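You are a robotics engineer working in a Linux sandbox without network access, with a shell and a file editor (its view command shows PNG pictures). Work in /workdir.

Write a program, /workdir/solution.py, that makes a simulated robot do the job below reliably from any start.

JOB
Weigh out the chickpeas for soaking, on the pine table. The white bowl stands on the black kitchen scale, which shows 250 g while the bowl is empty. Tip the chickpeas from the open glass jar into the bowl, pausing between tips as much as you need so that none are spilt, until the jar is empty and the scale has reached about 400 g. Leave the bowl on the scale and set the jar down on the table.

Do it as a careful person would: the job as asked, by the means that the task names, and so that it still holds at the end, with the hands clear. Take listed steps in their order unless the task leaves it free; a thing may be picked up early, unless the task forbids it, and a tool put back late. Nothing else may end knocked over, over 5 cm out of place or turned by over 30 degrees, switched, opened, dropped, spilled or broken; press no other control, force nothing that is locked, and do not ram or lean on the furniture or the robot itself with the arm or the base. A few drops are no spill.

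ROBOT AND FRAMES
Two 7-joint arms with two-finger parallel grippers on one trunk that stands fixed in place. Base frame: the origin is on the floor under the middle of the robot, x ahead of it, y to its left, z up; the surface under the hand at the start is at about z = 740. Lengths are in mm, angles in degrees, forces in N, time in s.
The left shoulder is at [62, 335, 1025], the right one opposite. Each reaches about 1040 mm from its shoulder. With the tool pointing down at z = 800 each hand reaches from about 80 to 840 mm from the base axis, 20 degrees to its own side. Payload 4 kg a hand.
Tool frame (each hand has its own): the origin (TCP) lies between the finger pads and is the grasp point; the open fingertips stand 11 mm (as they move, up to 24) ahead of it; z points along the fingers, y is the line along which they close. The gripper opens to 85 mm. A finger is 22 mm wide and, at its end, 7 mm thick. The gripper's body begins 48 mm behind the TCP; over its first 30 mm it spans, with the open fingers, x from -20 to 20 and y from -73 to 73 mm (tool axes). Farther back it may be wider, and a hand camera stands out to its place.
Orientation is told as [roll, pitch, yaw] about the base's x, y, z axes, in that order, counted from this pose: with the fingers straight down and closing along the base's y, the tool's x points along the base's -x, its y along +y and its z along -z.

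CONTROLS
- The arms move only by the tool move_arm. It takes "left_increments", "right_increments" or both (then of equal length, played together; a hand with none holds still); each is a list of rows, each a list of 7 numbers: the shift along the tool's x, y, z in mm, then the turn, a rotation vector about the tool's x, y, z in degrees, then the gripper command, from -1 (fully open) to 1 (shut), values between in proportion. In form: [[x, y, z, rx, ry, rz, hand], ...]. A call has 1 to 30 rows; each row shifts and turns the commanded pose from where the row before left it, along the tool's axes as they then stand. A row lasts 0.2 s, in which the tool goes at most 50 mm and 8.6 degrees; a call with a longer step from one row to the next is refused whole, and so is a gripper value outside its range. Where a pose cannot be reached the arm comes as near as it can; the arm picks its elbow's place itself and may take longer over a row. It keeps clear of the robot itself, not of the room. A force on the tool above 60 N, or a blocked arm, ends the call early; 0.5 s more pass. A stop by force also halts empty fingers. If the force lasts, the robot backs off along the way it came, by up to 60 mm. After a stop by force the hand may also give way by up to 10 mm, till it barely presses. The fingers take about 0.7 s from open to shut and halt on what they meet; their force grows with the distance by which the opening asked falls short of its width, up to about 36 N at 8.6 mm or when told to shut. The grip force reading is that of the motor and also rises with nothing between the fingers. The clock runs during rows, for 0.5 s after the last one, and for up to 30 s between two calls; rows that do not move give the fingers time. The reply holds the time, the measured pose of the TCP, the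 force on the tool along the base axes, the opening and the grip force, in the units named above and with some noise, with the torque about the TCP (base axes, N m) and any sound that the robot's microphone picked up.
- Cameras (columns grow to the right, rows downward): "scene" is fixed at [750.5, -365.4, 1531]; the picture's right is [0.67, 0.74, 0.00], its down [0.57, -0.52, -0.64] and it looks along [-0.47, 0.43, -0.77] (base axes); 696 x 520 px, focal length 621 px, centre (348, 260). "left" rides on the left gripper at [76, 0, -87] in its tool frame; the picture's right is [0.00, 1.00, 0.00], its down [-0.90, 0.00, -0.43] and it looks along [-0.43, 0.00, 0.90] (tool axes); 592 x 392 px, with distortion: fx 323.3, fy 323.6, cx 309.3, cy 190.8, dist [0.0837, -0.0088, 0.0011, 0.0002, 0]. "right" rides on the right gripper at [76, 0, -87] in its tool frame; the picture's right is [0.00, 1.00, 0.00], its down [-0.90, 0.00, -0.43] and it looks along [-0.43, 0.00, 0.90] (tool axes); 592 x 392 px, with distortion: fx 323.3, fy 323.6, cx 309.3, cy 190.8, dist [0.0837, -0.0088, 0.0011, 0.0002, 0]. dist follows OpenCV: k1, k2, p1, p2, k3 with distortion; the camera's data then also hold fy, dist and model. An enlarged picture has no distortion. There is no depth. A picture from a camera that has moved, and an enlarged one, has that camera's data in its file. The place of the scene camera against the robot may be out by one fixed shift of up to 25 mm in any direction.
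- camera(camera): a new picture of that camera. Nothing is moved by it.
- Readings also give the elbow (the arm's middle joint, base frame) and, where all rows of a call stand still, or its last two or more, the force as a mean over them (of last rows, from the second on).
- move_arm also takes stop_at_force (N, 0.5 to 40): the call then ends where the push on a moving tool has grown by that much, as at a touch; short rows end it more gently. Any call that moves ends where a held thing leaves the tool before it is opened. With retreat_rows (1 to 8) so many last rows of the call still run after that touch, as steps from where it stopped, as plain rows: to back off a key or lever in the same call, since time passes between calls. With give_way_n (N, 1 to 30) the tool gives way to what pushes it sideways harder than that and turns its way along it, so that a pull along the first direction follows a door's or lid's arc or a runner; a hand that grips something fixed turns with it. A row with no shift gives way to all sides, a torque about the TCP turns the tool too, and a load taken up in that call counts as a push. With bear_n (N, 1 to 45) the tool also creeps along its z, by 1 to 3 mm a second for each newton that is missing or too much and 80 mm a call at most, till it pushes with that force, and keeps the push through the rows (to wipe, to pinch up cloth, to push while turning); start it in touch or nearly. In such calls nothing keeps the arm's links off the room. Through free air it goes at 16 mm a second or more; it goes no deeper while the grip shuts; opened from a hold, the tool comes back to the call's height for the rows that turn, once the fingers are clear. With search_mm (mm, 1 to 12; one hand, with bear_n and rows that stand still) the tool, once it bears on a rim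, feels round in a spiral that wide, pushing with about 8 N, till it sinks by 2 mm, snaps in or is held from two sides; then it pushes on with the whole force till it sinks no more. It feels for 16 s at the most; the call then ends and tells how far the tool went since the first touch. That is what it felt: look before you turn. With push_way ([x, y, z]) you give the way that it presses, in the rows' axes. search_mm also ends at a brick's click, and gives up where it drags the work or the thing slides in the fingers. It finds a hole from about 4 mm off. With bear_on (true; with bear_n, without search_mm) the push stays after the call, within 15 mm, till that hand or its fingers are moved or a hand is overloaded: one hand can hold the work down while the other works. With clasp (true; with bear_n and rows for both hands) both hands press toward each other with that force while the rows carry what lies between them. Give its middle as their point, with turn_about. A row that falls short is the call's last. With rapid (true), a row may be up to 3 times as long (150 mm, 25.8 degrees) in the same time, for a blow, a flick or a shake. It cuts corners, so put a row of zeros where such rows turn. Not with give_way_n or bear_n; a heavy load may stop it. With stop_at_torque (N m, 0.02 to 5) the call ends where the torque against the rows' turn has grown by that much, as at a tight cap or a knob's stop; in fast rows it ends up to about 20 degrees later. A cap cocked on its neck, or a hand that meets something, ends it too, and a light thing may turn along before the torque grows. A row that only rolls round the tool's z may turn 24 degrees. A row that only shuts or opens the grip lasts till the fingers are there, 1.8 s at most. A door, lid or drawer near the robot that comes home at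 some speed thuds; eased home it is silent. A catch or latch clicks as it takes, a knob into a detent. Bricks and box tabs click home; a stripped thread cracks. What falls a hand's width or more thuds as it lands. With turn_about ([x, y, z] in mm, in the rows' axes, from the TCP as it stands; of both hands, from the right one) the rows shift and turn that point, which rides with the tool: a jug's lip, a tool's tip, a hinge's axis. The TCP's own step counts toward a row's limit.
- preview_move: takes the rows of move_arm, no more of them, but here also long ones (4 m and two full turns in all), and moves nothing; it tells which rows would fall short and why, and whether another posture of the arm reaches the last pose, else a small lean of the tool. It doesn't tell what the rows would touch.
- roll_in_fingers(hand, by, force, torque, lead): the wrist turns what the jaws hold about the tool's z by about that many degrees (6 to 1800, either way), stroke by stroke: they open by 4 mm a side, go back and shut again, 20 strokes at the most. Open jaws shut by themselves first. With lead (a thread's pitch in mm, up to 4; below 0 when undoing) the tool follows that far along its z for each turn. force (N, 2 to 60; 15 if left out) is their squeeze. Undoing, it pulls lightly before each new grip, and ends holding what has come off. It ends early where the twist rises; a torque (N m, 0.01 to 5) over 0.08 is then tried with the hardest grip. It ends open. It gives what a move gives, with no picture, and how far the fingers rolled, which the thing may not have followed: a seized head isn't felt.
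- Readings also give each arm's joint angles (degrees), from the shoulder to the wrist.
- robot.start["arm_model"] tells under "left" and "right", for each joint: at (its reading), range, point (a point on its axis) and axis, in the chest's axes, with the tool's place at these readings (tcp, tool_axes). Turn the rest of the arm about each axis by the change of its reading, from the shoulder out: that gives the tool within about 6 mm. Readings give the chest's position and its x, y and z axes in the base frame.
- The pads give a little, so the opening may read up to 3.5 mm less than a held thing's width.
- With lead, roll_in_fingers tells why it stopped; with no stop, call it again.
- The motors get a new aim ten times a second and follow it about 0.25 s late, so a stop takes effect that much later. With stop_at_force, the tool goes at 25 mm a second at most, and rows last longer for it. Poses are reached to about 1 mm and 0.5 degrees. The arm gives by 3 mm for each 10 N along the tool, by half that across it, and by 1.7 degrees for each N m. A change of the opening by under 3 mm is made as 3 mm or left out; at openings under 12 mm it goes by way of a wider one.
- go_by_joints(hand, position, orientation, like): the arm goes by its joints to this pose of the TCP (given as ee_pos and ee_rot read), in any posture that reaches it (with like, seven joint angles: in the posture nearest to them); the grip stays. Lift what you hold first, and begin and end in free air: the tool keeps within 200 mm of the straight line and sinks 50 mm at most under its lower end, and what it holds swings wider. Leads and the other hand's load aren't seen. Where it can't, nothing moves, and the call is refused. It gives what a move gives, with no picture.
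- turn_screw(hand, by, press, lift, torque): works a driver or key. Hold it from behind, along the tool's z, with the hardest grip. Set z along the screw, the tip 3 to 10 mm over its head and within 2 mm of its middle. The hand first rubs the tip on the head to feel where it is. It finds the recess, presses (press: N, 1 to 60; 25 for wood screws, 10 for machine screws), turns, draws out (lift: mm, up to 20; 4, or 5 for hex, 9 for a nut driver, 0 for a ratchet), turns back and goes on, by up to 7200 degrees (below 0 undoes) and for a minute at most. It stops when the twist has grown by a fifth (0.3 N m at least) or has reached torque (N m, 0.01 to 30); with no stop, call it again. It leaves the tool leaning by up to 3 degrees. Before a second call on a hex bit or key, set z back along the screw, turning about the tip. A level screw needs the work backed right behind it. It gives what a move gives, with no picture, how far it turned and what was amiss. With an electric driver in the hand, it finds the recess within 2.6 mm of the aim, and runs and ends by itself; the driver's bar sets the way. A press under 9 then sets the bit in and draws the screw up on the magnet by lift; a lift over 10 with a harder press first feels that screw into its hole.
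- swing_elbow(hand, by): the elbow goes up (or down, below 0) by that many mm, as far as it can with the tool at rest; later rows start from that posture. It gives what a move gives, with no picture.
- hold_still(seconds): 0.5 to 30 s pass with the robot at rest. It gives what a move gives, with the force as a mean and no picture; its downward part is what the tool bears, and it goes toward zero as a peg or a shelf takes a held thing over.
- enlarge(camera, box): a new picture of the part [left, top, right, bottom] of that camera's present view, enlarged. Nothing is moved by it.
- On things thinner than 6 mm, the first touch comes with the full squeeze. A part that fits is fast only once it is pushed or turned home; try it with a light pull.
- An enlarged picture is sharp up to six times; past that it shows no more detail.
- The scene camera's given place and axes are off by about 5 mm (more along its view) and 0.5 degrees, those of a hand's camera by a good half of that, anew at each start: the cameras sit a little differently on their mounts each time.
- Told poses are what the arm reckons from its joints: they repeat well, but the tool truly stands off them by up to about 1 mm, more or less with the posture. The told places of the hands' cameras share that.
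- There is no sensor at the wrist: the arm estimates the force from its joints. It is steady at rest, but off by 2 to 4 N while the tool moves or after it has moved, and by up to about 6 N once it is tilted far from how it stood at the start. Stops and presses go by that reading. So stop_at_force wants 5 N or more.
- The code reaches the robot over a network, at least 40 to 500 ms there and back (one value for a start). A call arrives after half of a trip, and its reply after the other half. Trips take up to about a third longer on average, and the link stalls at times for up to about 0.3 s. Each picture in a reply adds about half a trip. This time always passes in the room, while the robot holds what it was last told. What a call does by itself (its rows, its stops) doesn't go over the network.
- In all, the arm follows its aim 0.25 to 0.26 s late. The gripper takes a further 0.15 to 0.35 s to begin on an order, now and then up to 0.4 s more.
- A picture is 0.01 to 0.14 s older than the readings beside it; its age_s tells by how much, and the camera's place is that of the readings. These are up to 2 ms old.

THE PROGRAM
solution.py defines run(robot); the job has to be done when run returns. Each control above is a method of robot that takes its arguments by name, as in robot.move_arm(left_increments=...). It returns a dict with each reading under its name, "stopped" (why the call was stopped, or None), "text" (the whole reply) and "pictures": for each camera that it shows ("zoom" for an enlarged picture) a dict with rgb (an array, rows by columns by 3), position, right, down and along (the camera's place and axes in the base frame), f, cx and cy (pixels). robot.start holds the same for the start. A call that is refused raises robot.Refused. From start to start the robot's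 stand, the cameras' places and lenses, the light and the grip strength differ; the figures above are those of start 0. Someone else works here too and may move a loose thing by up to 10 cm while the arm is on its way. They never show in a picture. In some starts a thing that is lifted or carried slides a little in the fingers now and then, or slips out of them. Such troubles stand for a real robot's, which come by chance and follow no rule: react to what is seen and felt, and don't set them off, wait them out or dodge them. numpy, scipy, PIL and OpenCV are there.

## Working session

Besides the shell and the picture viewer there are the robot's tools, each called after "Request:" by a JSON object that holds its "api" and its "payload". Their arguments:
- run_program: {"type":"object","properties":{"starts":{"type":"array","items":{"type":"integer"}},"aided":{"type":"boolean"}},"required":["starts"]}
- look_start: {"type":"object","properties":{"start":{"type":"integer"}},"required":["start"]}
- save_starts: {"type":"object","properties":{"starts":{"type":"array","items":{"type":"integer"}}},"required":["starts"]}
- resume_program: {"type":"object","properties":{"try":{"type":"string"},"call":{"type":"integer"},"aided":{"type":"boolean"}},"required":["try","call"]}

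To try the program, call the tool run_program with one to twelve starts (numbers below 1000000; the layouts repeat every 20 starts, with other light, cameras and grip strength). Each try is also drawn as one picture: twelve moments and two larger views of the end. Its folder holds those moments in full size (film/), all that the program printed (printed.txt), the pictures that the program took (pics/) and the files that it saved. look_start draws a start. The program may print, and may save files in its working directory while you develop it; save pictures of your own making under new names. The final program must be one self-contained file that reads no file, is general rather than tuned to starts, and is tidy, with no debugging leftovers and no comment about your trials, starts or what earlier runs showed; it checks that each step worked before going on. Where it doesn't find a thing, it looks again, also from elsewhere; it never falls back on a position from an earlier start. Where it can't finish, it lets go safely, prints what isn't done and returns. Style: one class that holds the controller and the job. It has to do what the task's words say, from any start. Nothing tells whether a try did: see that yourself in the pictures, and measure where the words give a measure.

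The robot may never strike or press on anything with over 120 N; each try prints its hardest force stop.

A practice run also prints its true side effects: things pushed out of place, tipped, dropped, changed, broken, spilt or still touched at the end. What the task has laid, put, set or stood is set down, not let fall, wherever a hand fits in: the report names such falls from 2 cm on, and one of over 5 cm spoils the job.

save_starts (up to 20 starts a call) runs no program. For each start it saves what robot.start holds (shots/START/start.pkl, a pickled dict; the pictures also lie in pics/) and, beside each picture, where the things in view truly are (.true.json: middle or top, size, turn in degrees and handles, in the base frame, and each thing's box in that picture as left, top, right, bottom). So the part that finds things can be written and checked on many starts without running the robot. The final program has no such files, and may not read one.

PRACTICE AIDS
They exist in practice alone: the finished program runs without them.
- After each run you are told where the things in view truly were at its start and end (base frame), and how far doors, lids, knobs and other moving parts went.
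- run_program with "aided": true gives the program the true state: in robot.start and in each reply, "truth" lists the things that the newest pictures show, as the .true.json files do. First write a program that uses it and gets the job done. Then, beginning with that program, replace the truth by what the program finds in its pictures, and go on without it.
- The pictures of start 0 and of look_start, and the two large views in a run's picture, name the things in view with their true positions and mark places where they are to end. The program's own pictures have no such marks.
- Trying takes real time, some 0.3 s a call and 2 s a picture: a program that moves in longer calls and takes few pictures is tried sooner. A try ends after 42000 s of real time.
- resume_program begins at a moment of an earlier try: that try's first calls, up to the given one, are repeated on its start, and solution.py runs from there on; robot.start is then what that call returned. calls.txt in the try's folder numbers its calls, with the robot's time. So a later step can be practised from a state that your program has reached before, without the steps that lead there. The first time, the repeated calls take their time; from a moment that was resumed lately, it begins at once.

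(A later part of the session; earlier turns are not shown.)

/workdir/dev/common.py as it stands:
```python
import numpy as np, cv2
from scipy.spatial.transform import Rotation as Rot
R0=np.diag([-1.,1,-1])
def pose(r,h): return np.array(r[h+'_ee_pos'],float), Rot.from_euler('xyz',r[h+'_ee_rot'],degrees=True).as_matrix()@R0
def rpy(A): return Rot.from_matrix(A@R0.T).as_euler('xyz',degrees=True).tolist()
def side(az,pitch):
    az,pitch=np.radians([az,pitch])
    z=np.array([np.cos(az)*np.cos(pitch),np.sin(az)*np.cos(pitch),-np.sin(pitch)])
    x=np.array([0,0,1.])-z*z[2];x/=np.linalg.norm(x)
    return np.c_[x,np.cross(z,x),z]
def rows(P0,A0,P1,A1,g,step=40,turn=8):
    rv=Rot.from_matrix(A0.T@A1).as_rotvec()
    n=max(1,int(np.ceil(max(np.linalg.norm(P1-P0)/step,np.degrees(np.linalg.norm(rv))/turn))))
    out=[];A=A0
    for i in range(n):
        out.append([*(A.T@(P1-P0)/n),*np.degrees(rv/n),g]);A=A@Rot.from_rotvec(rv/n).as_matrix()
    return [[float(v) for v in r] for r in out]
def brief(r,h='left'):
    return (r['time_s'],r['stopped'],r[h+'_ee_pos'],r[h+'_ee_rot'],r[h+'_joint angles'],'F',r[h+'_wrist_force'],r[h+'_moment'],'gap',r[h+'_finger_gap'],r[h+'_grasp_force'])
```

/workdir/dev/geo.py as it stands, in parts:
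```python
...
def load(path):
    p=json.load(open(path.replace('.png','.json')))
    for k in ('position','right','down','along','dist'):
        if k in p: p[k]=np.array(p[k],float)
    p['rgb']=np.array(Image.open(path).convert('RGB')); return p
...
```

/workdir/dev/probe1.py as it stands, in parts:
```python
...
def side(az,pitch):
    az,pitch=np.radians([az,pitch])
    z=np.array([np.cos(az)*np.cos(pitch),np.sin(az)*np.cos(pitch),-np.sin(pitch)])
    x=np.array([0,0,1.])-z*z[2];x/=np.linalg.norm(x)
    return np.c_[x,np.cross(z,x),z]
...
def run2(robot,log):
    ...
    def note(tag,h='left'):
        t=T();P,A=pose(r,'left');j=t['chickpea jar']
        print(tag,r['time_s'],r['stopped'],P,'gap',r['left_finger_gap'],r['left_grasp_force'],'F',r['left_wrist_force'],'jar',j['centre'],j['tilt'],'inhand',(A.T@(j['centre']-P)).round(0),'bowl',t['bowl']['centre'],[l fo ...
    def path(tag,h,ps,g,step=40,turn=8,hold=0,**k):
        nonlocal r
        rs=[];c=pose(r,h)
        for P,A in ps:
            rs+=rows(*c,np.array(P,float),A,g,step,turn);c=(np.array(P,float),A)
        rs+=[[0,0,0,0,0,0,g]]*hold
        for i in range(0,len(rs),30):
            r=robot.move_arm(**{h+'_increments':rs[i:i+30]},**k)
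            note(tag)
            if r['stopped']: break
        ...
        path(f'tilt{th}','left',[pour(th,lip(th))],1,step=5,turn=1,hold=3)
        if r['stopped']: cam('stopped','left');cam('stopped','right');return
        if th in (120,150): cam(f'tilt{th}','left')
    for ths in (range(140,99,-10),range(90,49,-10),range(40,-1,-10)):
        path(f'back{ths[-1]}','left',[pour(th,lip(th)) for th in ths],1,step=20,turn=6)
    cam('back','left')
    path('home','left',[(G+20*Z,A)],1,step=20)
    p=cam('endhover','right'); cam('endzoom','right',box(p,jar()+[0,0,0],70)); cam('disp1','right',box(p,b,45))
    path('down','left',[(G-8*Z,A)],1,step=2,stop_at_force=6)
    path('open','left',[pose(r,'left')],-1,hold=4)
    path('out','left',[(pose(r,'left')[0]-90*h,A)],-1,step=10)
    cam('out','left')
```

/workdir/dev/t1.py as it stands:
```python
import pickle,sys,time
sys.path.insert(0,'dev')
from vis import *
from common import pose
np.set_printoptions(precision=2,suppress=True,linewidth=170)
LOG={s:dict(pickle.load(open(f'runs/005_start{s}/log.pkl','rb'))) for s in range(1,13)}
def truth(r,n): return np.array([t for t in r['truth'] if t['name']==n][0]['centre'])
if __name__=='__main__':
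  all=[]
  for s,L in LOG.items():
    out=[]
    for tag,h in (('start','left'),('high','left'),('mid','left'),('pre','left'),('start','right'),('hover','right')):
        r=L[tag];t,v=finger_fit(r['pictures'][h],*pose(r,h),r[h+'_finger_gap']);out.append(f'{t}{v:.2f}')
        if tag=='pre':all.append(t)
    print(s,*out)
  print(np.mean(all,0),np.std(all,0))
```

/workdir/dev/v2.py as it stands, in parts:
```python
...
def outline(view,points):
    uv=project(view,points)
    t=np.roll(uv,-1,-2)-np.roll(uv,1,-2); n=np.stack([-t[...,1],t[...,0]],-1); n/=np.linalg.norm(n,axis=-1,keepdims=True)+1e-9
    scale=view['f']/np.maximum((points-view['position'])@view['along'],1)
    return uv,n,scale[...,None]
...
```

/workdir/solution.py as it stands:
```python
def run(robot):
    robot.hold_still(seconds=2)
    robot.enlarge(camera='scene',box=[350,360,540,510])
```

View /tmp/m.png

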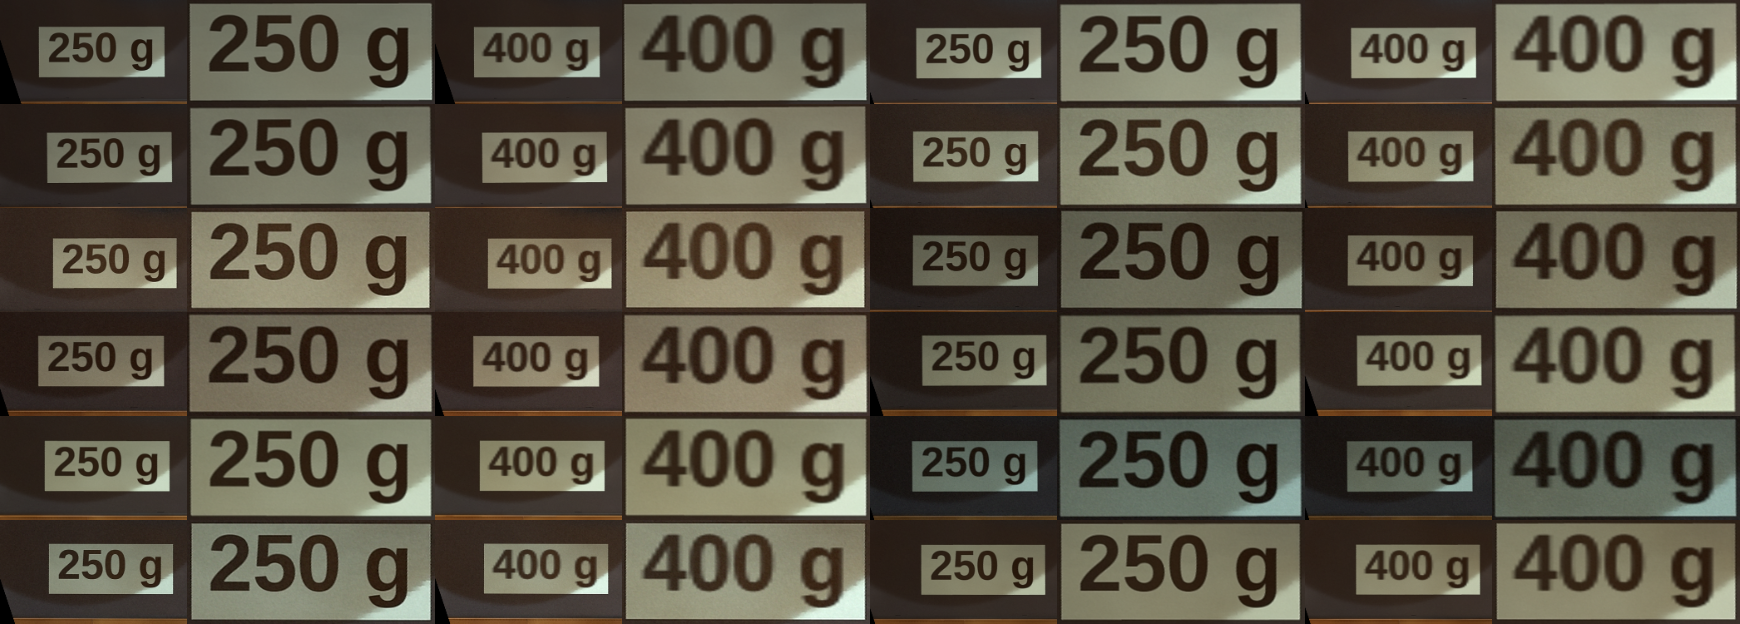

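```bash
cd /workdir; cat > dev/main.py <<'E'
"""Tips the chickpeas from the glass jar into the bowl on the kitchen scale.

The left hand takes the jar from the side and pours; the right hand hovers above and watches.
The clear jar is found by the gold ring round its neck. Lengths are in mm and angles in degrees;
a pose is (position, axes) of a tool in the base frame.
"""
import cv2
import numpy as np
from numpy.linalg import norm
from scipy.spatial.transform import Rotation

UP = np.array([0.0, 0.0, 1.0])
FINGERS_DOWN = np.diag([-1.0, 1.0, -1.0])
OPEN, SHUT = -1.0, 1.0

# Sizes of the things; heights count from the table.
JAR_OUTLINE = ((0, 40), (24, 40), (48, 40), (72, 40), (96, 40), (112, 33), (128, 31))  # height, radius
JAR_HEIGHT, LIP_RADIUS = JAR_OUTLINE[-1]
RING_HEIGHT, RING_RADIUS, RING_HALF_WIDTH = 112.3, 31.3, 1.55
RIM_HEIGHT, RIM_RADIUS = 65.0, 74.0
SCALE_HEIGHT, SCALE_HALF_SIZE = 18.0, (110.0, 85.0)
DISPLAY_SIZE, DISPLAY_TO_MIDDLE = (24.0, 60.0), 86.0
TARGET_GRAMS, GRAMS_TOLERANCE = 400, 10

# The display's digits, 0 to 9, as 8 rows of 6 cells that hold from 0 to 9 parts of ink.
DIGITS = (
@DIGITS@
)

# The hand as boxes (x, y and z range in the tool frame), and the edges of the finger at +y that its
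# camera sees: both ends, a point on the finger's side, and a weight; y counts from the pad's face.
HAND_BOXES = (((-14, 14), (-57, 57), (-30, 13)), ((-20, 20), (-73, 73), (-85, -25)),
              ((-53, -30), (-20, 20), (-120, -80)), ((40, 97), (-13, 13), (-118, -80)),
              ((35, 78), (-47, 47), (-172, -135)))
WRIST_RADIUS = 45.0
FINGER_EDGES = (((11, 1, 11), (11, 6.5, 11), (11, 4, 0), 5), ((9, 0, 11), (-6, 0, 11), (0, 0, 0), 10),
                ((-11, 0, 4), (-11, 0, -20), (0, 0, -8), 14), ((11, 8, 9), (11, 8, 3), (11, 0, 6), 4))

# The grip and the pour.
SIDE_POSTURE = [72, 52, -10, 100, -78, -85, 28]
GRIP_HEIGHT, GRIP_PITCH, GRIP_SHORT = 57.0, 8.0, 5.0
GRIP_HEADINGS = (0, 12, -12, 24, -24, 36, 48)
APPROACH = ((120, 70), (90, 10), (40, 0))  # stops before the grip: back, up
ABOVE = (130, 200)
POUR_HEADINGS = (95, 80, 110, 65)
POUR_SPIN = 18.0  # the hand's turn round the jar's axis; it keeps the camera off the bowl
LIP_PLACE = ((0, 50, 80, 100, 140), (-112, -52, -28, -20, -14))  # tilt, lip from the bowl's middle
FIRST_TIP, LAST_TIP, TIP_STEP = 100, 148, 4
SPREAD_RADIUS = 24.0
CLEARANCE = 10.0
ROUNDS = 4


class ChickpeaPourer:
    """Controller and job. A step that fails its check raises RuntimeError."""

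    def __init__(self, robot):
        self.robot = robot
        self.state = robot.start
        self.grip = {"left": OPEN, "right": OPEN}
        self.camera_error = {"left": np.zeros(3), "right": np.zeros(3)}
        self.camera_trust = {"left": 0.38, "right": 0.38}
        self.table = 740.0
        self.jar = None  # middle of the ring while the jar stands
        self.home = None  # the same where the jar was first taken, with the hand's heading
        self.held = None  # middle of the ring in the tool frame while the jar is held
        self.bowl = None  # middle of the rim
        self.display = None  # middle of the display, and the heading from it toward the bowl
        self.pour_heading = None
        self.tilt = None  # the jar's tilt while it is at the bowl
        self.grams = None
        self.emptied = False
        self.hand_points = np.vstack(
            [self.lattice([np.linspace(a, b, int((b - a) / 12) + 2) for a, b in box]) for box in HAND_BOXES]
            + [self.circle(WRIST_RADIUS, 24) - back * UP for back in range(85, 320, 15)])
        self.jar_points = np.vstack([self.circle(r, 32) + (h - RING_HEIGHT) * UP for h, r in JAR_OUTLINE])

    # ---- Geometry ----

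    @staticmethod
    def turn(axis, angle):
        return Rotation.from_rotvec(np.radians(angle) * np.asarray(axis, float)).as_matrix()

    @staticmethod
    def circle(radius, count=64):
        angles = np.linspace(0, 2 * np.pi, count, endpoint=False)
        return radius * np.stack([np.cos(angles), np.sin(angles), np.zeros(count)], -1)

    @staticmethod
    def lattice(ticks):
        return np.stack(np.meshgrid(*ticks, indexing="ij"), -1).reshape(-1, len(ticks))

    def side_axes(self, heading):
        """Tool axes for a grip from the side, with the camera on top."""
        return self.turn(UP, heading) @ self.turn((0, 1, 0), GRIP_PITCH - 90) @ FINGERS_DOWN

    def jar_axes(self, tool_axes):
        """Axes of a held jar: ahead, left and toward its mouth."""
        return tool_axes @ self.side_axes(0).T

    def grip_pose(self, ring, heading, back=0.0, up=0.0):
        offset = np.array([-GRIP_SHORT - back, 0.0, GRIP_HEIGHT - RING_HEIGHT + up])
        return ring + self.turn(UP, heading) @ offset, self.side_axes(heading)

    def lift_needed(self, pose):
        """How far a pose of the left hand has to rise to keep clear of table, scale and bowl."""
        position, axes = pose
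        points = position + self.hand_points @ axes.T
        if self.held is not None:
            points = np.vstack([points, position + axes @ self.held + self.jar_points @ self.jar_axes(axes).T])
        off_bowl = norm((points - self.bowl)[:, :2], axis=1) - RIM_RADIUS
        if self.display is None:
            off_scale = off_bowl - SCALE_HALF_SIZE[1]
        else:
            middle, heading = self.display
            local = (points - middle) @ self.turn(UP, heading) - [DISPLAY_TO_MIDDLE, 0, 0]
            off_scale = (np.abs(local[:, :2]) - SCALE_HALF_SIZE).max(1)
        floor = np.zeros(len(points))
        for height, off in ((RIM_HEIGHT, off_bowl), (SCALE_HEIGHT, off_scale)):
            floor = np.maximum(floor, height - 4 * np.maximum(off - CLEARANCE / 2, 0))
        return (self.table + floor + CLEARANCE - points[:, 2]).max()

    def lowest(self, pose):
        return pose[0] + self.lift_needed(pose) * UP, pose[1]

    def pour_pose(self, tilt, shift=np.zeros(3)):
        """The lowest pose that holds the jar at this tilt, with its lip shifted from its usual place."""
        toward, across, _ = self.turn(UP, self.pour_heading).T
        tipped = self.turn(across, tilt)
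        axes = tipped @ self.side_axes(self.pour_heading - 90 + POUR_SPIN)
        lip = self.bowl + np.interp(tilt, *LIP_PLACE) * toward + shift
        ring = lip - tipped @ (LIP_RADIUS * toward + (JAR_HEIGHT - RING_HEIGHT) * UP)
        return self.lowest((ring - axes @ self.held, axes))

    # ---- Motion ----

    def pose(self, hand="left"):
        turned = Rotation.from_euler("xyz", self.state[hand + "_ee_rot"], degrees=True).as_matrix()
        return np.array(self.state[hand + "_ee_pos"], float), turned @ FINGERS_DOWN

    @staticmethod
    def difference(start, end):
        """Shift and turn from one pose to another, in the axes of the first."""
        turn = Rotation.from_matrix(start[1].T @ end[1]).as_rotvec()
        return start[1].T @ (end[0] - start[0]), np.degrees(turn)

    def between(self, start, end, step, turn_step):
        """Evenly spaced poses after start, up to end."""
        shift, turn = self.difference(start, end)
        count = int(max(norm(shift) / step, norm(turn) / turn_step)) + 1
        return [(start[0] + part * (end[0] - start[0]), start[1] @ self.turn(turn, part))
                for part in np.arange(1, count + 1) / count]

    def rows(self, hand, path):
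        steps = zip([self.pose(hand)] + path, path)
        return [np.concatenate([*self.difference(*step), [self.grip[hand]]]).tolist() for step in steps]

    def reachable(self, path):
        return "fall short" not in self.robot.preview_move(left_increments=self.rows("left", path))["text"]

    def move(self, poses, hand="left", step=25.0, turn_step=5.0, rest=2, touch=None):
        """Moves through poses and rests. With touch (N), tells whether a touch ended the move."""
        path = []
        for start, end in zip([self.pose(hand)] + poses, poses):
            path += self.between(start, end, step, turn_step)
        path += [poses[-1]] * rest
        options = {"stop_at_force": touch} if touch else {}
        for first in range(0, len(path), 30):
            part = path[first:first + 30]
            self.state = self.robot.move_arm(**{hand + "_increments": self.rows(hand, part)}, **options)
            if self.state["stopped"] and touch:
                return True
            if self.state["stopped"]:
                raise RuntimeError(f"the {hand} arm was stopped ({self.state['stopped']})")
            shift, turn = self.difference(self.pose(hand), part[-1])
            if norm(shift) > 10 or norm(turn) > 5:
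                raise RuntimeError(f"the {hand} arm fell short of its aim")
        return False

    def set_grip(self, command):
        self.grip["left"] = command
        self.move([self.pose()], rest=5)

    def carry(self, end):
        """Takes the upright jar to a pose, close over whatever lies on the way."""
        self.move([self.lowest(pose) for pose in self.between(self.pose(), end, 12, 3)], step=14)

    def withdraw(self, back):
        """Draws the open left hand back from where the jar is, then up."""
        position, axes = self.pose()
        position = position - back * self.jar_axes(axes)[:, 0]
        high = np.array([*position[:2], self.table + GRIP_HEIGHT + ABOVE[1]])
        self.move([(position, axes)], step=12, rest=0)
        self.move([(high, axes)])

    # ---- Pictures ----

    def view(self, camera, picture=None):
        """A picture (a new one if none is given), with the known error of its camera's place taken out."""
        view = dict(picture or self.robot.camera(camera=camera)["pictures"][camera])
        view["position"] = np.array(view["position"], float)
        if camera in self.camera_error:
            view["position"] += self.pose(camera)[1] @ self.camera_error[camera]
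        return view

    @staticmethod
    def project(view, points):
        offset = points - view["position"]
        depth = np.maximum(offset @ view["along"], 1.0)
        x, y = offset @ view["right"] / depth, offset @ view["down"] / depth
        if "dist" in view:
            k1, k2, p1, p2, _ = view["dist"]
            r2 = np.minimum(x * x + y * y, 3.0)
            gain = 1 + k1 * r2 + k2 * r2 * r2
            x, y = (x * gain + 2 * p1 * x * y + p2 * (r2 + 2 * x * x),
                    y * gain + p1 * (r2 + 2 * y * y) + 2 * p2 * x * y)
        return np.stack([x * view["f"] + view["cx"], y * view.get("fy", view["f"]) + view["cy"]], -1) - 0.5

    @staticmethod
    def sample(image, pixels):
        return cv2.remap(image, pixels.astype(np.float32), None, cv2.INTER_LINEAR, borderMode=cv2.BORDER_REPLICATE)

    def flatten(self, view, middle, heading, size, cell):
        """A level rectangle of the room as if seen from straight above, and the place of each pixel."""
        ticks = [np.arange((side - cell) / 2, -side / 2, -cell) for side in size]
        points = middle + self.lattice(ticks) @ self.turn(UP, heading).T[:2]
        points = points.reshape(len(ticks[0]), -1, 3)
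        return self.sample(view["rgb"], self.project(view, points)), points

    def curves(self, view, points):
        """Pixels of closed curves, their unit normals in the picture, and pixels per mm there."""
        pixels = self.project(view, points)
        tangent = np.roll(pixels, -1, -2) - np.roll(pixels, 1, -2)
        normal = tangent[..., ::-1] * [-1, 1] / (norm(tangent, axis=-1, keepdims=True) + 1e-9)
        depth = np.maximum((points - view["position"]) @ view["along"], 1.0)
        return pixels, normal, view["f"] / depth[..., None]

    @staticmethod
    def smooth(rgb):
        return cv2.GaussianBlur(rgb.astype(np.float32), (0, 0), 0.8)

    def features(self, rgb):
        """How yellow each pixel is, and its edge's direction as a doubled-angle vector of length up to 1."""
        rgb = self.smooth(rgb)
        red, green, blue = np.moveaxis(rgb, 2, 0)
        yellow = (green - 0.62 * red - 0.38 * blue) / (red + green + 30)
        layers = np.dstack([np.sqrt(rgb + 4), 40 * yellow])
        du, dv = cv2.Sobel(layers, -1, 1, 0) / 8, cv2.Sobel(layers, -1, 0, 1) / 8
        uu, vv, uv = (du * du).sum(2), (dv * dv).sum(2), (du * dv).sum(2)
        return yellow, np.dstack([uu - vv, 2 * uv]) / (uu + vv + 0.25)[..., None]

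    def best_shift(self, score, span, step, rounds=4):
        """The shift within span that scores highest, found on ever finer grids, and its score."""
        best, span, step = np.zeros(3), np.array(span, float), np.ones(3) * step
        for _ in range(rounds):
            shifts = best + self.lattice([d * np.arange(-round(s / d), round(s / d) + 1) for s, d in zip(span, step)])
            values = score(shifts)
            best, span, step = shifts[values.argmax()], np.minimum(span, step), step / 2
        return best, float(values.max())

    # ---- Finding things ----

    def calibrate(self, hand, picture):
        """Learns how far a hand's camera sits off its told place, from where it sees the open fingers."""
        position, axes = self.pose(hand)
        half_gap = np.array([0, self.state[hand + "_finger_gap"] / 2, 0])
        points, normals = [], []
        for mirror in ([1, 1, 1], [1, -1, 1]):
            for *corners, weight in FINGER_EDGES:
                corners = position + (corners + half_gap) * mirror @ axes.T
                a, b, inside = self.project(picture, corners)
                normal = (b - a)[::-1] * [-1, 1]
                points += list(np.linspace(corners[0], corners[1], weight))
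                normals += [normal * np.sign(normal @ (a - inside)) / norm(normal)] * weight
        points, normals = np.array(points), np.array(normals)
        light = np.sqrt(self.smooth(picture["rgb"])[..., 0])

        def contrast(errors, reach):
            pixels = self.project(picture, points - (errors @ axes.T)[:, None])
            rise = self.sample(light, pixels + reach * normals) - self.sample(light, pixels - reach * normals)
            return np.tanh(rise / 6).mean(-1)

        rough, _ = self.best_shift(lambda errors: contrast(errors, 2.5), (9, 9, 9), 1, rounds=1)
        fine, score = self.best_shift(lambda errors: contrast(rough + errors, 1.2), (2, 2, 2), 0.5, rounds=3)
        if score > self.camera_trust[hand]:
            self.camera_error[hand], self.camera_trust[hand] = rough + fine, score

    def round_things(self, view, height, radius, count=4):
        """The likeliest middles of a level circle at this height over the table."""
        cell = 1.5
        image, points = self.flatten(view, np.array([575, 0, self.table + height]), 0, (700, 1100), cell)
        edges = self.features(image)[1]
        reach = int(radius / cell) + 4
        v, u = np.mgrid[-reach:reach + 1, -reach:reach + 1] * cell
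        r2 = u * u + v * v + 1e-6
        band = np.exp(-(np.sqrt(r2) - radius) ** 2 / 4) / r2
        votes = cv2.filter2D(edges[..., 0], -1, band * (u * u - v * v)) + cv2.filter2D(edges[..., 1], -1, band * 2 * u * v)
        middles = []
        for _ in range(count):
            middles.append(points[np.unravel_index(votes.argmax(), votes.shape)])
            votes[norm(points - middles[-1], axis=-1) < 12] = -np.inf
        return middles

    def fit_ring(self, view, middle, axes, span, step):
        """Where near middle the jar's ring fits the picture best, and how well; span is along axes."""
        yellow, edges = self.features(view["rgb"])

        def score(shifts):
            pixels, normal, scale = self.curves(view, middle + (shifts[:, None] + self.circle(RING_RADIUS)) @ axes.T)
            width = RING_HALF_WIDTH * scale
            doubled = np.stack([normal[..., 0] ** 2 - normal[..., 1] ** 2, 2 * normal.prod(-1)], -1)
            total = 0
            for out in (normal, -normal):
                on_ring = self.sample(yellow, pixels + np.maximum(width - 1.2, 0) * out)
                beside = self.sample(yellow, pixels + (width + 1.2) * out)
                total += np.tanh((on_ring - beside) / 0.03) + (self.sample(edges, pixels + width * out) * doubled).sum(-1)
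            return total.mean(-1) / 4

        shift, quality = self.best_shift(score, span, step)
        return middle + axes @ shift, quality

    def see_jar(self, view):
        """The ring of the standing jar anywhere in a picture, or None."""
        fits = [self.fit_ring(view, middle, np.eye(3), (3, 3, 0), 1)
                for middle in self.round_things(view, RING_HEIGHT, RING_RADIUS)]
        ring, quality = max(fits, key=lambda fit: fit[1])
        return ring if quality > 0.35 else None

    def see_bowl(self, view):
        """The middle of the bowl's rim anywhere in a picture, or None; white has more blue than pine or black."""
        blue = self.smooth(view["rgb"])[..., 2].copy()

        def fit(middle):
            def score(shifts):
                pixels, normal, _ = self.curves(view, middle + shifts[:, None] + self.circle(RIM_RADIUS))
                step = self.sample(blue, pixels - 1.5 * normal) - self.sample(blue, pixels + 1.5 * normal)
                return np.tanh(step / 40).mean(-1)
            shift, quality = self.best_shift(score, (6, 6, 0), 1.5, rounds=3)
            return middle + shift, quality

        rim, quality = max(map(fit, self.round_things(view, RIM_HEIGHT, RIM_RADIUS)), key=lambda found: found[1])
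        return rim if quality > 0.5 else None

    def see_display(self, view, near, size, cell):
        """The display, a light rectangle within black, as (middle, heading toward the bowl), or None."""
        height = self.table + SCALE_HEIGHT
        image, points = self.flatten(view, np.array([*near[:2], height]), 0, (size, size), cell)
        found, least = None, 9.0
        for level in range(35, 150, 8):
            light = (image[..., 1] > level).astype(np.uint8)
            for contour in cv2.findContours(light, cv2.RETR_LIST, cv2.CHAIN_APPROX_SIMPLE)[-2]:
                box = cv2.minAreaRect(points[contour[:, 0, 1], contour[:, 0, 0], :2].astype(np.float32))
                filled = cv2.contourArea(contour) * cell ** 2 / np.prod(DISPLAY_SIZE)
                misfit = np.abs(np.sort(box[1]) + cell - DISPLAY_SIZE).sum() + 20 * abs(1 - filled)
                if misfit < least:
                    middle = np.array([*box[0], height])
                    short_side = min(np.diff(cv2.boxPoints(box)[:3], axis=0), key=norm)
                    ahead = short_side * np.sign(short_side @ (self.bowl - middle)[:2])
                    found, least = (middle, np.degrees(np.arctan2(ahead[1], ahead[0]))), misfit
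        return found

    def search(self, see, name):
        """Looks for a thing with each camera in turn, then again from other places."""
        post = self.pose("right")
        for shift in ((0, 0, 0), (-50, -80, 40), (80, -40, 40), (0, 0, 0)):
            if norm(post[0] + shift - self.pose("right")[0]) > 10:
                self.move([(post[0] + shift, post[1])], "right")
            for camera in ("right", "left", "scene"):
                found = see(self.view(camera))
                if found is not None:
                    return found
        raise RuntimeError(f"the {name} was not found")

    def digit_cells(self, view, middle, heading):
        """The ink in the display's three digit places, each as 8 by 6 cells."""
        cells = []
        for left in (21.0, 9.9, -1.2):
            place = middle + self.turn(UP, heading) @ [2.2, left, 0]
            grey = self.flatten(view, place, heading, (16.0, 12.0), 0.25)[0][..., 1].astype(np.float32)
            dark, light = np.percentile(grey, (5, 80))
            ink = np.clip((light - grey) / max(light - dark, 1), 0, 1)
            cells.append(cv2.resize(ink, (6, 8), interpolation=cv2.INTER_AREA).ravel())
        return cells

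    def read_scale(self):
        """The grams that the scale shows, or None if they can't be read."""
        view = self.view("right")
        self.display = self.see_display(view, self.bowl, 360, 1.0) or self.display
        if self.display is None:
            return None
        corners = self.project(view, self.display[0] + self.circle(48))
        limit = view["rgb"].shape[1::-1]
        box = np.clip([corners.min(0), corners.max(0)], 0, limit).astype(int).ravel().tolist()
        zoom = self.view("right", self.robot.enlarge(camera="right", box=box)["pictures"]["zoom"])
        display = self.see_display(zoom, self.display[0], 80, 0.4)
        if display is None:
            return None
        shapes = [[int(ink) for ink in digit.replace(" ", "")] for digit in DIGITS]
        likeness = np.corrcoef(self.digit_cells(zoom, *display), shapes)[:3, 3:]
        return int(likeness.argmax(1) @ [100, 10, 1]) if likeness.max(1).min() > 0.85 else None

    def jar_looks_empty(self, view):
        """Seen from the side, chickpeas make the jar's floor darker than the table before it."""
        image, points = self.flatten(view, self.jar - (RING_HEIGHT - 6) * UP, 0, (150, 150), 1.0)
        red, off = image[..., 0], norm((points - self.jar)[..., :2], axis=-1)
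        return np.mean(red[off < 30] < 0.7 * np.median(red[(off > 45) & (off < 75)])) < 0.03

    def check_hold(self):
        """Makes sure that the jar is still between the fingers, and notes how far it has slid."""
        if not 72 < self.state["left_finger_gap"] < 83:
            self.held = None
            raise RuntimeError("the jar is not between the fingers")
        view, (position, axes) = self.view("left"), self.pose()
        for span in ((4, 2, 8), (10, 2, 50)):
            ring, quality = self.fit_ring(view, position + axes @ self.held, self.jar_axes(axes), span, (2, 1, 1))
            if quality > 0.3:
                self.held = axes.T @ (ring - position)
                return

    def grip_height(self):
        return RING_HEIGHT - self.held @ self.side_axes(0)[2]

    # ---- The job ----

    def get_ready(self):
        """Finds the things, posts the right hand above them and brings the left one behind the jar."""
        for hand in ("left", "right"):
            self.calibrate(hand, self.robot.start["pictures"][hand])
        self.bowl = self.search(self.see_bowl, "bowl")
        post = np.array([self.bowl[0] - 70, self.bowl[1] - 290, self.table + 410])
        self.move([(post, self.turn((1, 0, 0), 12) @ FINGERS_DOWN)], "right", step=40)
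        self.calibrate("right", self.robot.camera(camera="right")["pictures"]["right"])
        self.bowl = self.search(self.see_bowl, "bowl")
        self.jar = self.search(self.see_jar, "jar")
        self.grams = self.read_scale()
        print(f"The scale shows {self.grams} g.")
        position, axes = self.grip_pose(self.jar, 0, *ABOVE)
        angles = Rotation.from_matrix(axes @ FINGERS_DOWN.T).as_euler("xyz", degrees=True)
        self.state = self.robot.go_by_joints(hand="left", position=position.tolist(), orientation=angles.tolist(),
                                             like=SIDE_POSTURE)
        if norm(self.pose()[0] - position) > 20:
            raise RuntimeError("the left hand did not get behind the jar")

    def choose_grip(self):
        for heading in GRIP_HEADINGS:
            path = [self.grip_pose(self.jar, heading, *stop) for stop in (ABOVE, *APPROACH, (0, 0))]
            if max(map(self.lift_needed, path)) <= 0 and self.reachable(path):
                return heading
        raise RuntimeError("the hand has no free way to the jar")

    def jar_has_moved(self, seen_at):
        ring = self.see_jar(self.view("right"))
        return ring is not None and norm(ring - seen_at) > 10

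    def approach(self):
        """Brings the open fingers round the jar, looking at each stop. Gives the heading, or None if it backed off."""
        self.jar = seen_at = self.search(self.see_jar, "jar")
        heading = self.choose_grip()
        self.move([self.grip_pose(self.jar, heading, *ABOVE)], rest=0)
        for stop in APPROACH:
            self.move([self.grip_pose(self.jar, heading, *stop)])
            picture = self.robot.camera(camera="left")["pictures"]["left"]
            first = stop == APPROACH[0]
            if first:
                self.calibrate("left", picture)
            span = (20, 14, 14) if first else (4, 4, 0)
            ring, quality = self.fit_ring(self.view("left", picture), self.jar, self.turn(UP, heading), span, (2, 2, 1))
            if quality < (0.4 if first else 0.3) or self.jar_has_moved(seen_at):
                return self.withdraw(10)
            self.jar, self.table = ring, ring[2] - RING_HEIGHT
        touched = self.move([self.grip_pose(self.jar, heading)], step=5, touch=10)
        ring, quality = self.fit_ring(self.view("left"), self.jar, self.turn(UP, heading), (4, 4, 2), 1)
        if touched or quality < 0.3:
            return self.withdraw(50)
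        self.jar = ring
        return heading

    def pick_up(self):
        for _ in range(6):
            heading = self.approach()
            if heading is not None:
                break
        else:
            raise RuntimeError("the fingers could not be brought round the jar")
        self.home = self.home or (self.jar, heading)
        self.set_grip(SHUT)
        position, axes = self.pose()
        self.held = axes.T @ (self.jar - position)
        self.check_hold()
        self.move([self.lowest(self.pose())], step=5)
        self.check_hold()

    def tip_to(self, tilt):
        """Tilts the jar on, or back, along the way that keeps its lip low over the bowl."""
        tilts = np.linspace(self.tilt, tilt, int(abs(tilt - self.tilt) / 3) + 2)[1:]
        self.move([self.pour_pose(angle) for angle in tilts], step=15)
        self.tilt = tilt

    def pour(self):
        """Empties the jar in small tips, each spread round the bowl's middle and followed by a pause."""
        self.bowl = self.search(self.see_bowl, "bowl")
        self.display = self.see_display(self.view("right"), self.bowl, 360, 1.0) or self.display
        for self.pour_heading in POUR_HEADINGS:
            if self.reachable([self.pour_pose(tilt) for tilt in np.linspace(0, LAST_TIP, 12)]):
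                break
        else:
            raise RuntimeError("the bowl is out of reach")
        self.carry(self.pour_pose(0))
        self.tilt = 0
        for tilt in (40, 75, FIRST_TIP):
            self.check_hold()
            self.tip_to(tilt)
        circuit = np.roll(self.circle(SPREAD_RADIUS, 16), -1, axis=0)
        while self.tilt < LAST_TIP:
            self.check_hold()
            tilts = np.linspace(self.tilt, self.tilt + TIP_STEP, len(circuit) + 1)[1:]
            self.move([self.pour_pose(tilt, shift) for tilt, shift in zip(tilts, circuit)], step=15, rest=4)
            self.tilt += TIP_STEP

    def put_back(self):
        """Rights the jar, stands it where it was taken and opens the hand."""
        if self.tilt is not None:
            for tilt in (FIRST_TIP, 50, 0):
                if tilt < self.tilt:
                    self.check_hold()
                    self.tip_to(tilt)
            self.tilt = None
        self.check_hold()
        self.carry(self.grip_pose(*self.home))
        self.check_hold()
        position, axes = self.pose()
        drop = (position + axes @ self.held)[2] - RING_HEIGHT - self.table
        if not self.move([(position - (drop + 8) * UP, axes)], step=2, rest=0, touch=6):
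            print("No touch was felt on setting the jar down.")
        position, axes = self.pose()
        self.jar = np.array([*(position + axes @ self.held)[:2], self.table + RING_HEIGHT])
        self.held = None
        self.set_grip(OPEN)
        self.move([(position - APPROACH[1][0] * self.jar_axes(axes)[:, 0], axes)], step=12)

    def run(self):
        self.get_ready()
        self.pick_up()
        self.pour()
        self.put_back()
        self.emptied = self.jar_looks_empty(self.view("left"))
        self.withdraw(30)
        print(self.emptied, self.read_scale())


def run(robot):
    ChickpeaPourer(robot).run()
E
cat > dev/build.py <<'E'
import sys,os,json
src=open('/workdir/dev/main.py').read()
if '@DIGITS@' in src:
    D=json.load(open('/workdir/dev/digits.json')) if os.path.exists('/workdir/dev/digits.json') else [' '.join(['0%d0000'%i]*8) for i in range(10)]
    src=src.replace('@DIGITS@','\n'.join(f'    "{d}",' for d in D))
for f in sys.argv[1:]: src+='\n'+open(f).read()
open('/workdir/solution.py','w').write(src)
E
python3 dev/build.py
cat > dev/t7.py <<'E'
from t1 import *
import solution as S, types
from solution import ChickpeaPourer as C
def mk(L):
    c=C(types.SimpleNamespace(start=L['start']))
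    for h in ('left','right'): c.calibrate(h,L['start']['pictures'][h])
    c.state=L['hover'];c.calibrate('right',L['hover']['pictures']['right'])
    c.state=L['mid'];c.calibrate('left',L['mid']['pictures']['left'])
    return c
if __name__=='__main__':
  from common import side
  for s,L in LOG.items():
    t0=time.time();c=mk(L);B=truth(L['start'],'bowl');J=truth(L['start'],'chickpea jar');out=[c.camera_error['left'],c.camera_error['right'],np.array(list(c.camera_trust.values()))]
    assert np.allclose(c.side_axes(20),side(20,8))
    for tag,h in (('start','left'),('start','right'),('start','scene'),('hover','right')):
        c.state=L[tag];v=c.view(h,L[tag]['pictures'][h]);b=c.see_bowl(v);out.append(None if b is None else (b-B)[:2].round(1))
    c.bowl=b;d=c.see_display(v,b,360,1.);out+=[(d[0]-B)[:2].round(1),round(d[1],1),(c.see_jar(v)-J)[:2].round(1)]
    print(s,*out,round(time.time()-t0,1))
E
python3 dev/t7.py
```

```text
Traceback (most recent call last):
  File "/workdir/dev/t7.py", line 14, in <module>
    assert np.allclose(c.side_axes(20),side(20,8))
           ~~~~~~~~~~~^^^^^^^^^^^^^^^^^^^^^^^^^^^^
AssertionError
```

```bash
cd /workdir; python3 - <<'E'
s=open('dev/main.py').read()
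s=s.replace('''self.turn((0, 1, 0), GRIP_PITCH - 90) @ FINGERS_DOWN''','''self.turn((0, 1, 0), GRIP_PITCH) @ FINGERS_AHEAD''')
s=s.replace('''OPEN, SHUT =''','''FINGERS_AHEAD = np.array([[0.0, 0.0, 1.0], [0.0, -1.0, 0.0], [1.0, 0.0, 0.0]])
OPEN, SHUT =''')
open('dev/main.py','w').write(s)
E
python3 dev/build.py; python3 dev/t7.py
```

```text
1 [ 1.12 -2.62  1.25] [-5.62  1.5   7.62] [0.52 0.47] [0.9 1. ] [0.5 1.4] [3.5 0.6] [0.5 1.4] [-104.5    2.9] 0.0 [2.1 2. ] 1.0
2 [-1.62  0.38  1.5 ] [-2.    4.38 -0.38] [0.52 0.43] [-0.6 -0.8] [-2.5 -1.5] [ 0.5 -6.8] [-0.6 -1.9] [-104.6   -0.9] 0.0 [ 1.8 -0.1] 0.9
3 [ 1.25  1.62 -1.25] [-1.75  1.5  -2.5 ] [0.46 0.53] [-1.4 -0.6] None [-5.5 -0.6] [-2.1 -5.5] [-105.1   -3.5] 0.0 [ 0.4 -1.6] 0.9
4 [ 3.12  0.38 -4.  ] [-3.25  0.12  0.25] [0.5  0.46] [ 1.6 -0.1] [1.6 0.2] [  3.5 -10.2] [1.6 1.8] [-102.9    3.2] 0.0 [2.5 1.6] 0.9
5 [-2.    0.38 -2.12] [ 1.12  1.62 -2.88] [0.5  0.45] [ 0.9 -0.4] [ 0.5 -2.2] [ -5.9 -18.8] [ 0.9 -1.9] [-103.6    0.6] 0.0 [1.9 0.1] 0.9
6 [ 1.75 -0.12  0.5 ] [-3.    0.62  5.88] [0.48 0.49] [ 3.5 -0.2] [ 0.5 -4. ] [ 2.  14.4] [ 0.9 -3.2] [-103.1   -1.2] 0.0 [ 2.1 -0.5] 0.9
7 [ 0.    1.25 -0.75] [ 0.25  0.25 -0.5 ] [0.51 0.46] [ 0.5 -1.6] [-2.5 -2.8] [21.5 -8.8] [-0.6 -1.6] [-104.6   -0.6] 0.0 [1.6 0.5] 1.0
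8 [-1.88  0.25  5.  ] [1.62 2.25 2.62] [0.48 0.43] [ 3.5 -1.5] [-1.  -1.1] [-6.6 -3.4] [-0.2 -0.4] [-104.2    1.1] 0.0 [2.2 1.5] 1.0
9 [-1.25  4.12 -0.25] [-2.75  3.88 -2.25] [0.47 0.45] [ 2.  -0.6] [ 2.4 -2.1] [2.  2.8] [ 0.1 -1. ] [-104.9    1. ] 0.0 [0.8 0.2] 1.0
10 [-1.62  0.88  2.38] [-1.62 -0.5   2.62] [0.49 0.42] [-1.8  1.4] [ 0.5 -3.9] [ 21.5 -16.2] [ 1.2 -4.2] [-102.2   -3.2] 0.0 [ 3.6 -1. ] 0.9
11 [ 1.    1.5  -2.25] [-5.    2.   -0.62] [0.43 0.43] [ 0.1 -1.5] [-0.2  0.4] [13.6 -3.8] [0.9 0.4] [-103.6    1.4] 0.0 [2.6 1.8] 1.0
12 [-2.38  0.75  0.25] [-1.88  4.38  5.62] [0.49 0.47] [ 1.6 -1.4] [ 0.1 -4.4] [-0.6 -6.6] [ 0.9 -4. ] [-103.1   -2. ] 0.0 [ 2.4 -1. ] 0.9
```

```bash
cd /workdir; cat > dev/t8.py <<'E'
from t7 import *
L=LOG[1];c=mk(L);c.bowl=np.array([548,150,805.]);c.display=(np.array([444,150,758.]),0.);c.pour_heading=95
c.jar=np.array([530,-60,852.3]);P,A=c.grip_pose(c.jar,0)
print('approach',[round(c.lift_needed(c.grip_pose(c.jar,0,*s)),1) for s in (*S.APPROACH,(0,0))])
c.held=A.T@(c.jar-P);print(c.held,c.grip_height())
def lipz(t,sh=np.zeros(3)):
    P,A=c.pour_pose(t,sh);j=P+A@c.held+c.jar_points@c.jar_axes(A).T
    return j[-32:,2].min()-805, j[:,2].min()-740
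for spin in (6,12,18,24,30):
    S.POUR_SPIN=spin
    print(spin,[tuple(int(x) for x in lipz(t)) for t in (0,10,20,30,40,50,60,70,80,90,100)])
    print('    ',[[int(lipz(t,sh)[0]) for sh in c.circle(24,4)] for t in (100,108,116,124,132,140,148)])
for s,L in LOG.items():
    c=mk(L);c.state=L['shut'];P,A=c.pose();J=truth(L['shut'],'chickpea jar');c.held=A.T@(J+[0,0,48.3]-P);out=[]
    for tag in ('shut','tilt0','tilt60','tilt100','tilt120','tilt150','back'):
        c.state=L[tag];P,A=c.pose();v=c.view('left',L[tag]['pictures']['left']);JA=c.jar_axes(A)
        tr=truth(L[tag],'chickpea jar')+48.3*JA[:,2]
        r,q=c.fit_ring(v,P+A@c.held,JA,(10,2,50),(2,1,1))
        _,q0=c.fit_ring(v,tr+JA[:,2]*20,JA,(4,2,8),(2,1,1));_,q1=c.fit_ring(v,tr-JA[:,2]*14,JA,(4,2,8),(2,1,1))
        out.append(f'{(JA.T@(r-tr)).round(0)}{q:.2f}/{max(q0,q1):.2f}')
    print(s,*out)
E
time python3 dev/t8.py
```

```text
approach [np.float64(-75.6), np.float64(-15.6), np.float64(-5.6), np.float64(-5.6)]
[55.46  0.   -2.74] 57.00000000000005
6 [(77, 14), (72, 10), (73, 15), (75, 25), (75, 36), (73, 49), (67, 60), (62, 75), (56, 90), (46, 102), (30, 92)]
     [[40, 40, 13, 13], [32, 32, 10, 10], [18, 24, 10, 10], [10, 15, 10, 10], [15, 10, 10, 15], [22, 10, 10, 21], [28, 10, 10, 27]]
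12 [(73, 10), (72, 10), (68, 10), (61, 10), (66, 27), (67, 43), (61, 54), (53, 65), (46, 80), (29, 85), (16, 77)]
     [[35, 35, 13, 13], [28, 28, 10, 10], [17, 20, 10, 10], [10, 12, 10, 10], [10, 10, 10, 10], [16, 10, 10, 16], [23, 9, 9, 23]]
18 [(73, 10), (72, 10), (68, 10), (60, 10), (59, 20), (61, 37), (48, 42), (39, 52), (34, 68), (18, 75), (13, 75)]
     [[31, 31, 13, 13], [22, 23, 10, 10], [13, 16, 10, 10], [10, 10, 10, 10], [10, 10, 10, 10], [11, 10, 10, 11], [19, 10, 10, 19]]
24 [(73, 10), (72, 10), (68, 10), (60, 10), (51, 12), (53, 29), (42, 35), (33, 46), (29, 63), (18, 75), (13, 75)]
     [[24, 26, 13, 13], [15, 18, 10, 10], [10, 11, 10, 10], [10, 10, 10, 10], [10, 10, 10, 10], [10, 10, 10, 10], [15, 10, 10, 15]]
30 [(73, 10), (72, 10), (68, 10), (60, 10), (48, 10), (43, 19), (33, 27), (29, 42), (24, 58), (18, 75), (13, 75)]
     [[13, 22, 13, 13], [10, 13, 10, 10], [10, 10, 10, 10], [10, 10, 10, 10], [10, 10, 10, 10], [10, 10, 10, 10], [11, 10, 10, 11]]
1 [ 0.  1. -0.]0.46/0.20 [-0.  1.  0.]0.42/0.12 [ 0. -1. -0.]0.29/0.11 [-1.  1.  1.]0.29/0.23 [ 1.  0. -0.]0.25/0.21 [ 9. -1. -6.]0.25/0.22 [-1.  0. -0.]0.41/0.19
2 [-3. -3. -0.]0.47/0.24 [-2. -1. -0.]0.45/0.15 [ 6.  0. -3.]0.31/0.18 [-2.  0. -2.]0.26/0.25 [-2.  1. -0.]0.27/0.20 [-1.  2. -0.]0.22/0.16 [-2. -2.  0.]0.44/0.15
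3 [ 0.  0. -1.]0.45/0.25 [-0.  0.  0.]0.47/0.25 [ 6.  0. -2.]0.30/0.19 [-2.  0.  1.]0.36/0.24 [-3.  1.  5.]0.24/0.21 [-5.  2.  5.]0.27/0.28 [-1.  0.  1.]0.51/0.27
4 [-1.  0. -0.]0.49/0.25 [-2.  0.  1.]0.46/0.22 [ 5. -1. -2.]0.30/0.22 [-3. -0. -0.]0.30/0.27 [ 2.  2. -2.]0.27/0.25 [ 3.  1. -4.]0.32/0.32 [-4. -0.  1.]0.48/0.24
5 [-1.  1. -0.]0.47/0.26 [-2.  1. -0.]0.44/0.20 [-2.  1.  0.]0.27/0.17 [-3.  1.  1.]0.30/0.18 [-2.  0.  0.]0.27/0.13 [-2.  1.  0.]0.25/0.11 [-3.  0.  0.]0.40/0.23
6 [ 0.  0. -0.]0.46/0.22 [-1.  1.  1.]0.41/0.13 [10.  2. -3.]0.28/0.19 [ 1.  1. -1.]0.26/0.19 [ 5.  4. -3.]0.25/0.19 [10. -2. -7.]0.24/0.20 [1. 0. 0.]0.41/0.13
7 [-1. -0.  1.]0.48/0.11 [-1.  0.  2.]0.48/0.11 [-2. -1.  1.]0.29/0.11 [-1. -1.  0.]0.25/0.09 [ 7. -2. -5.]0.23/0.11 [ 2. -1.  2.]0.25/0.16 [-2. -0.  1.]0.47/0.12
8 [-1.  0.  1.]0.46/0.11 [-0.  0.  1.]0.40/0.13 [ 9. -0. -2.]0.26/0.11 [ 6. -1. -5.]0.27/0.20 [-0. -1. -1.]0.25/0.25 [ 9. -2. -7.]0.23/0.22 [-0. -0.  1.]0.38/0.18
9 [ 1.  0. -0.]0.43/0.14 [1. 1. 0.]0.40/0.14 [ 1. -1. -0.]0.28/0.12 [-0. -1. -0.]0.23/0.11 [ 1. -1. -1.]0.20/0.22 [-3. -0.  3.]0.25/0.18 [ 1. -0.  0.]0.40/0.15
10 [-1. -0. -1.]0.47/0.22 [-2. -0.  0.]0.46/0.16 [ 4. -0. -2.]0.30/0.22 [-2.  0. -0.]0.27/0.25 [-3.  1. -0.]0.29/0.23 [ 4.  1. -4.]0.25/0.15 [-2. -1.  0.]0.49/0.17
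11 [-0.  1. -1.]0.45/0.26 [-0.  0. -1.]0.44/0.19 [-1.  1. -1.]0.27/0.23 [-0.  0. -1.]0.23/0.21 [ 6.  2. -3.]0.25/0.20 [2. 0. 2.]0.24/0.22 [-1.  0. -1.]0.44/0.21
12 [-1. -0. -1.]0.47/0.21 [-1.  0. -0.]0.45/0.21 [ 7. -0. -3.]0.26/0.22 [-1.  0.  0.]0.29/0.25 [-1. -0. -0.]0.26/0.26 [ 5. -1. -5.]0.27/0.27 [ 0. -1. -1.]0.45/0.22
real	0m18.987s
user	0m16.923s
sys	0m3.262s
```

```bash
cd /workdir; cat > dev/t9.py <<'E'
from t7 import *
ims=[]
for s in (1,3,8,12):
    L=LOG[s];c=mk(L);row=[]
    for tag in ('tilt60','tilt100','tilt120','tilt150'):
        c.state=L[tag];P,A=c.pose();v=c.view('left',L[tag]['pictures']['left']);JA=c.jar_axes(A)
        tr=truth(L[tag],'chickpea jar')+48.3*JA[:,2]
        im=v['rgb'][...,::-1].copy()
        for u in c.project(v,tr+c.circle(31.3,24)@JA.T): cv2.circle(im,tuple(int(round(x)) for x in u),1,(255,0,255),-1)
        row.append(im[20:340,60:560])
    ims.append(np.hstack(row))
cv2.imwrite('/tmp/m.png',np.vstack(ims))
E
time python3 dev/t9.py
```

```text
real	0m1.430s
user	0m1.333s
sys	0m0.341s
```

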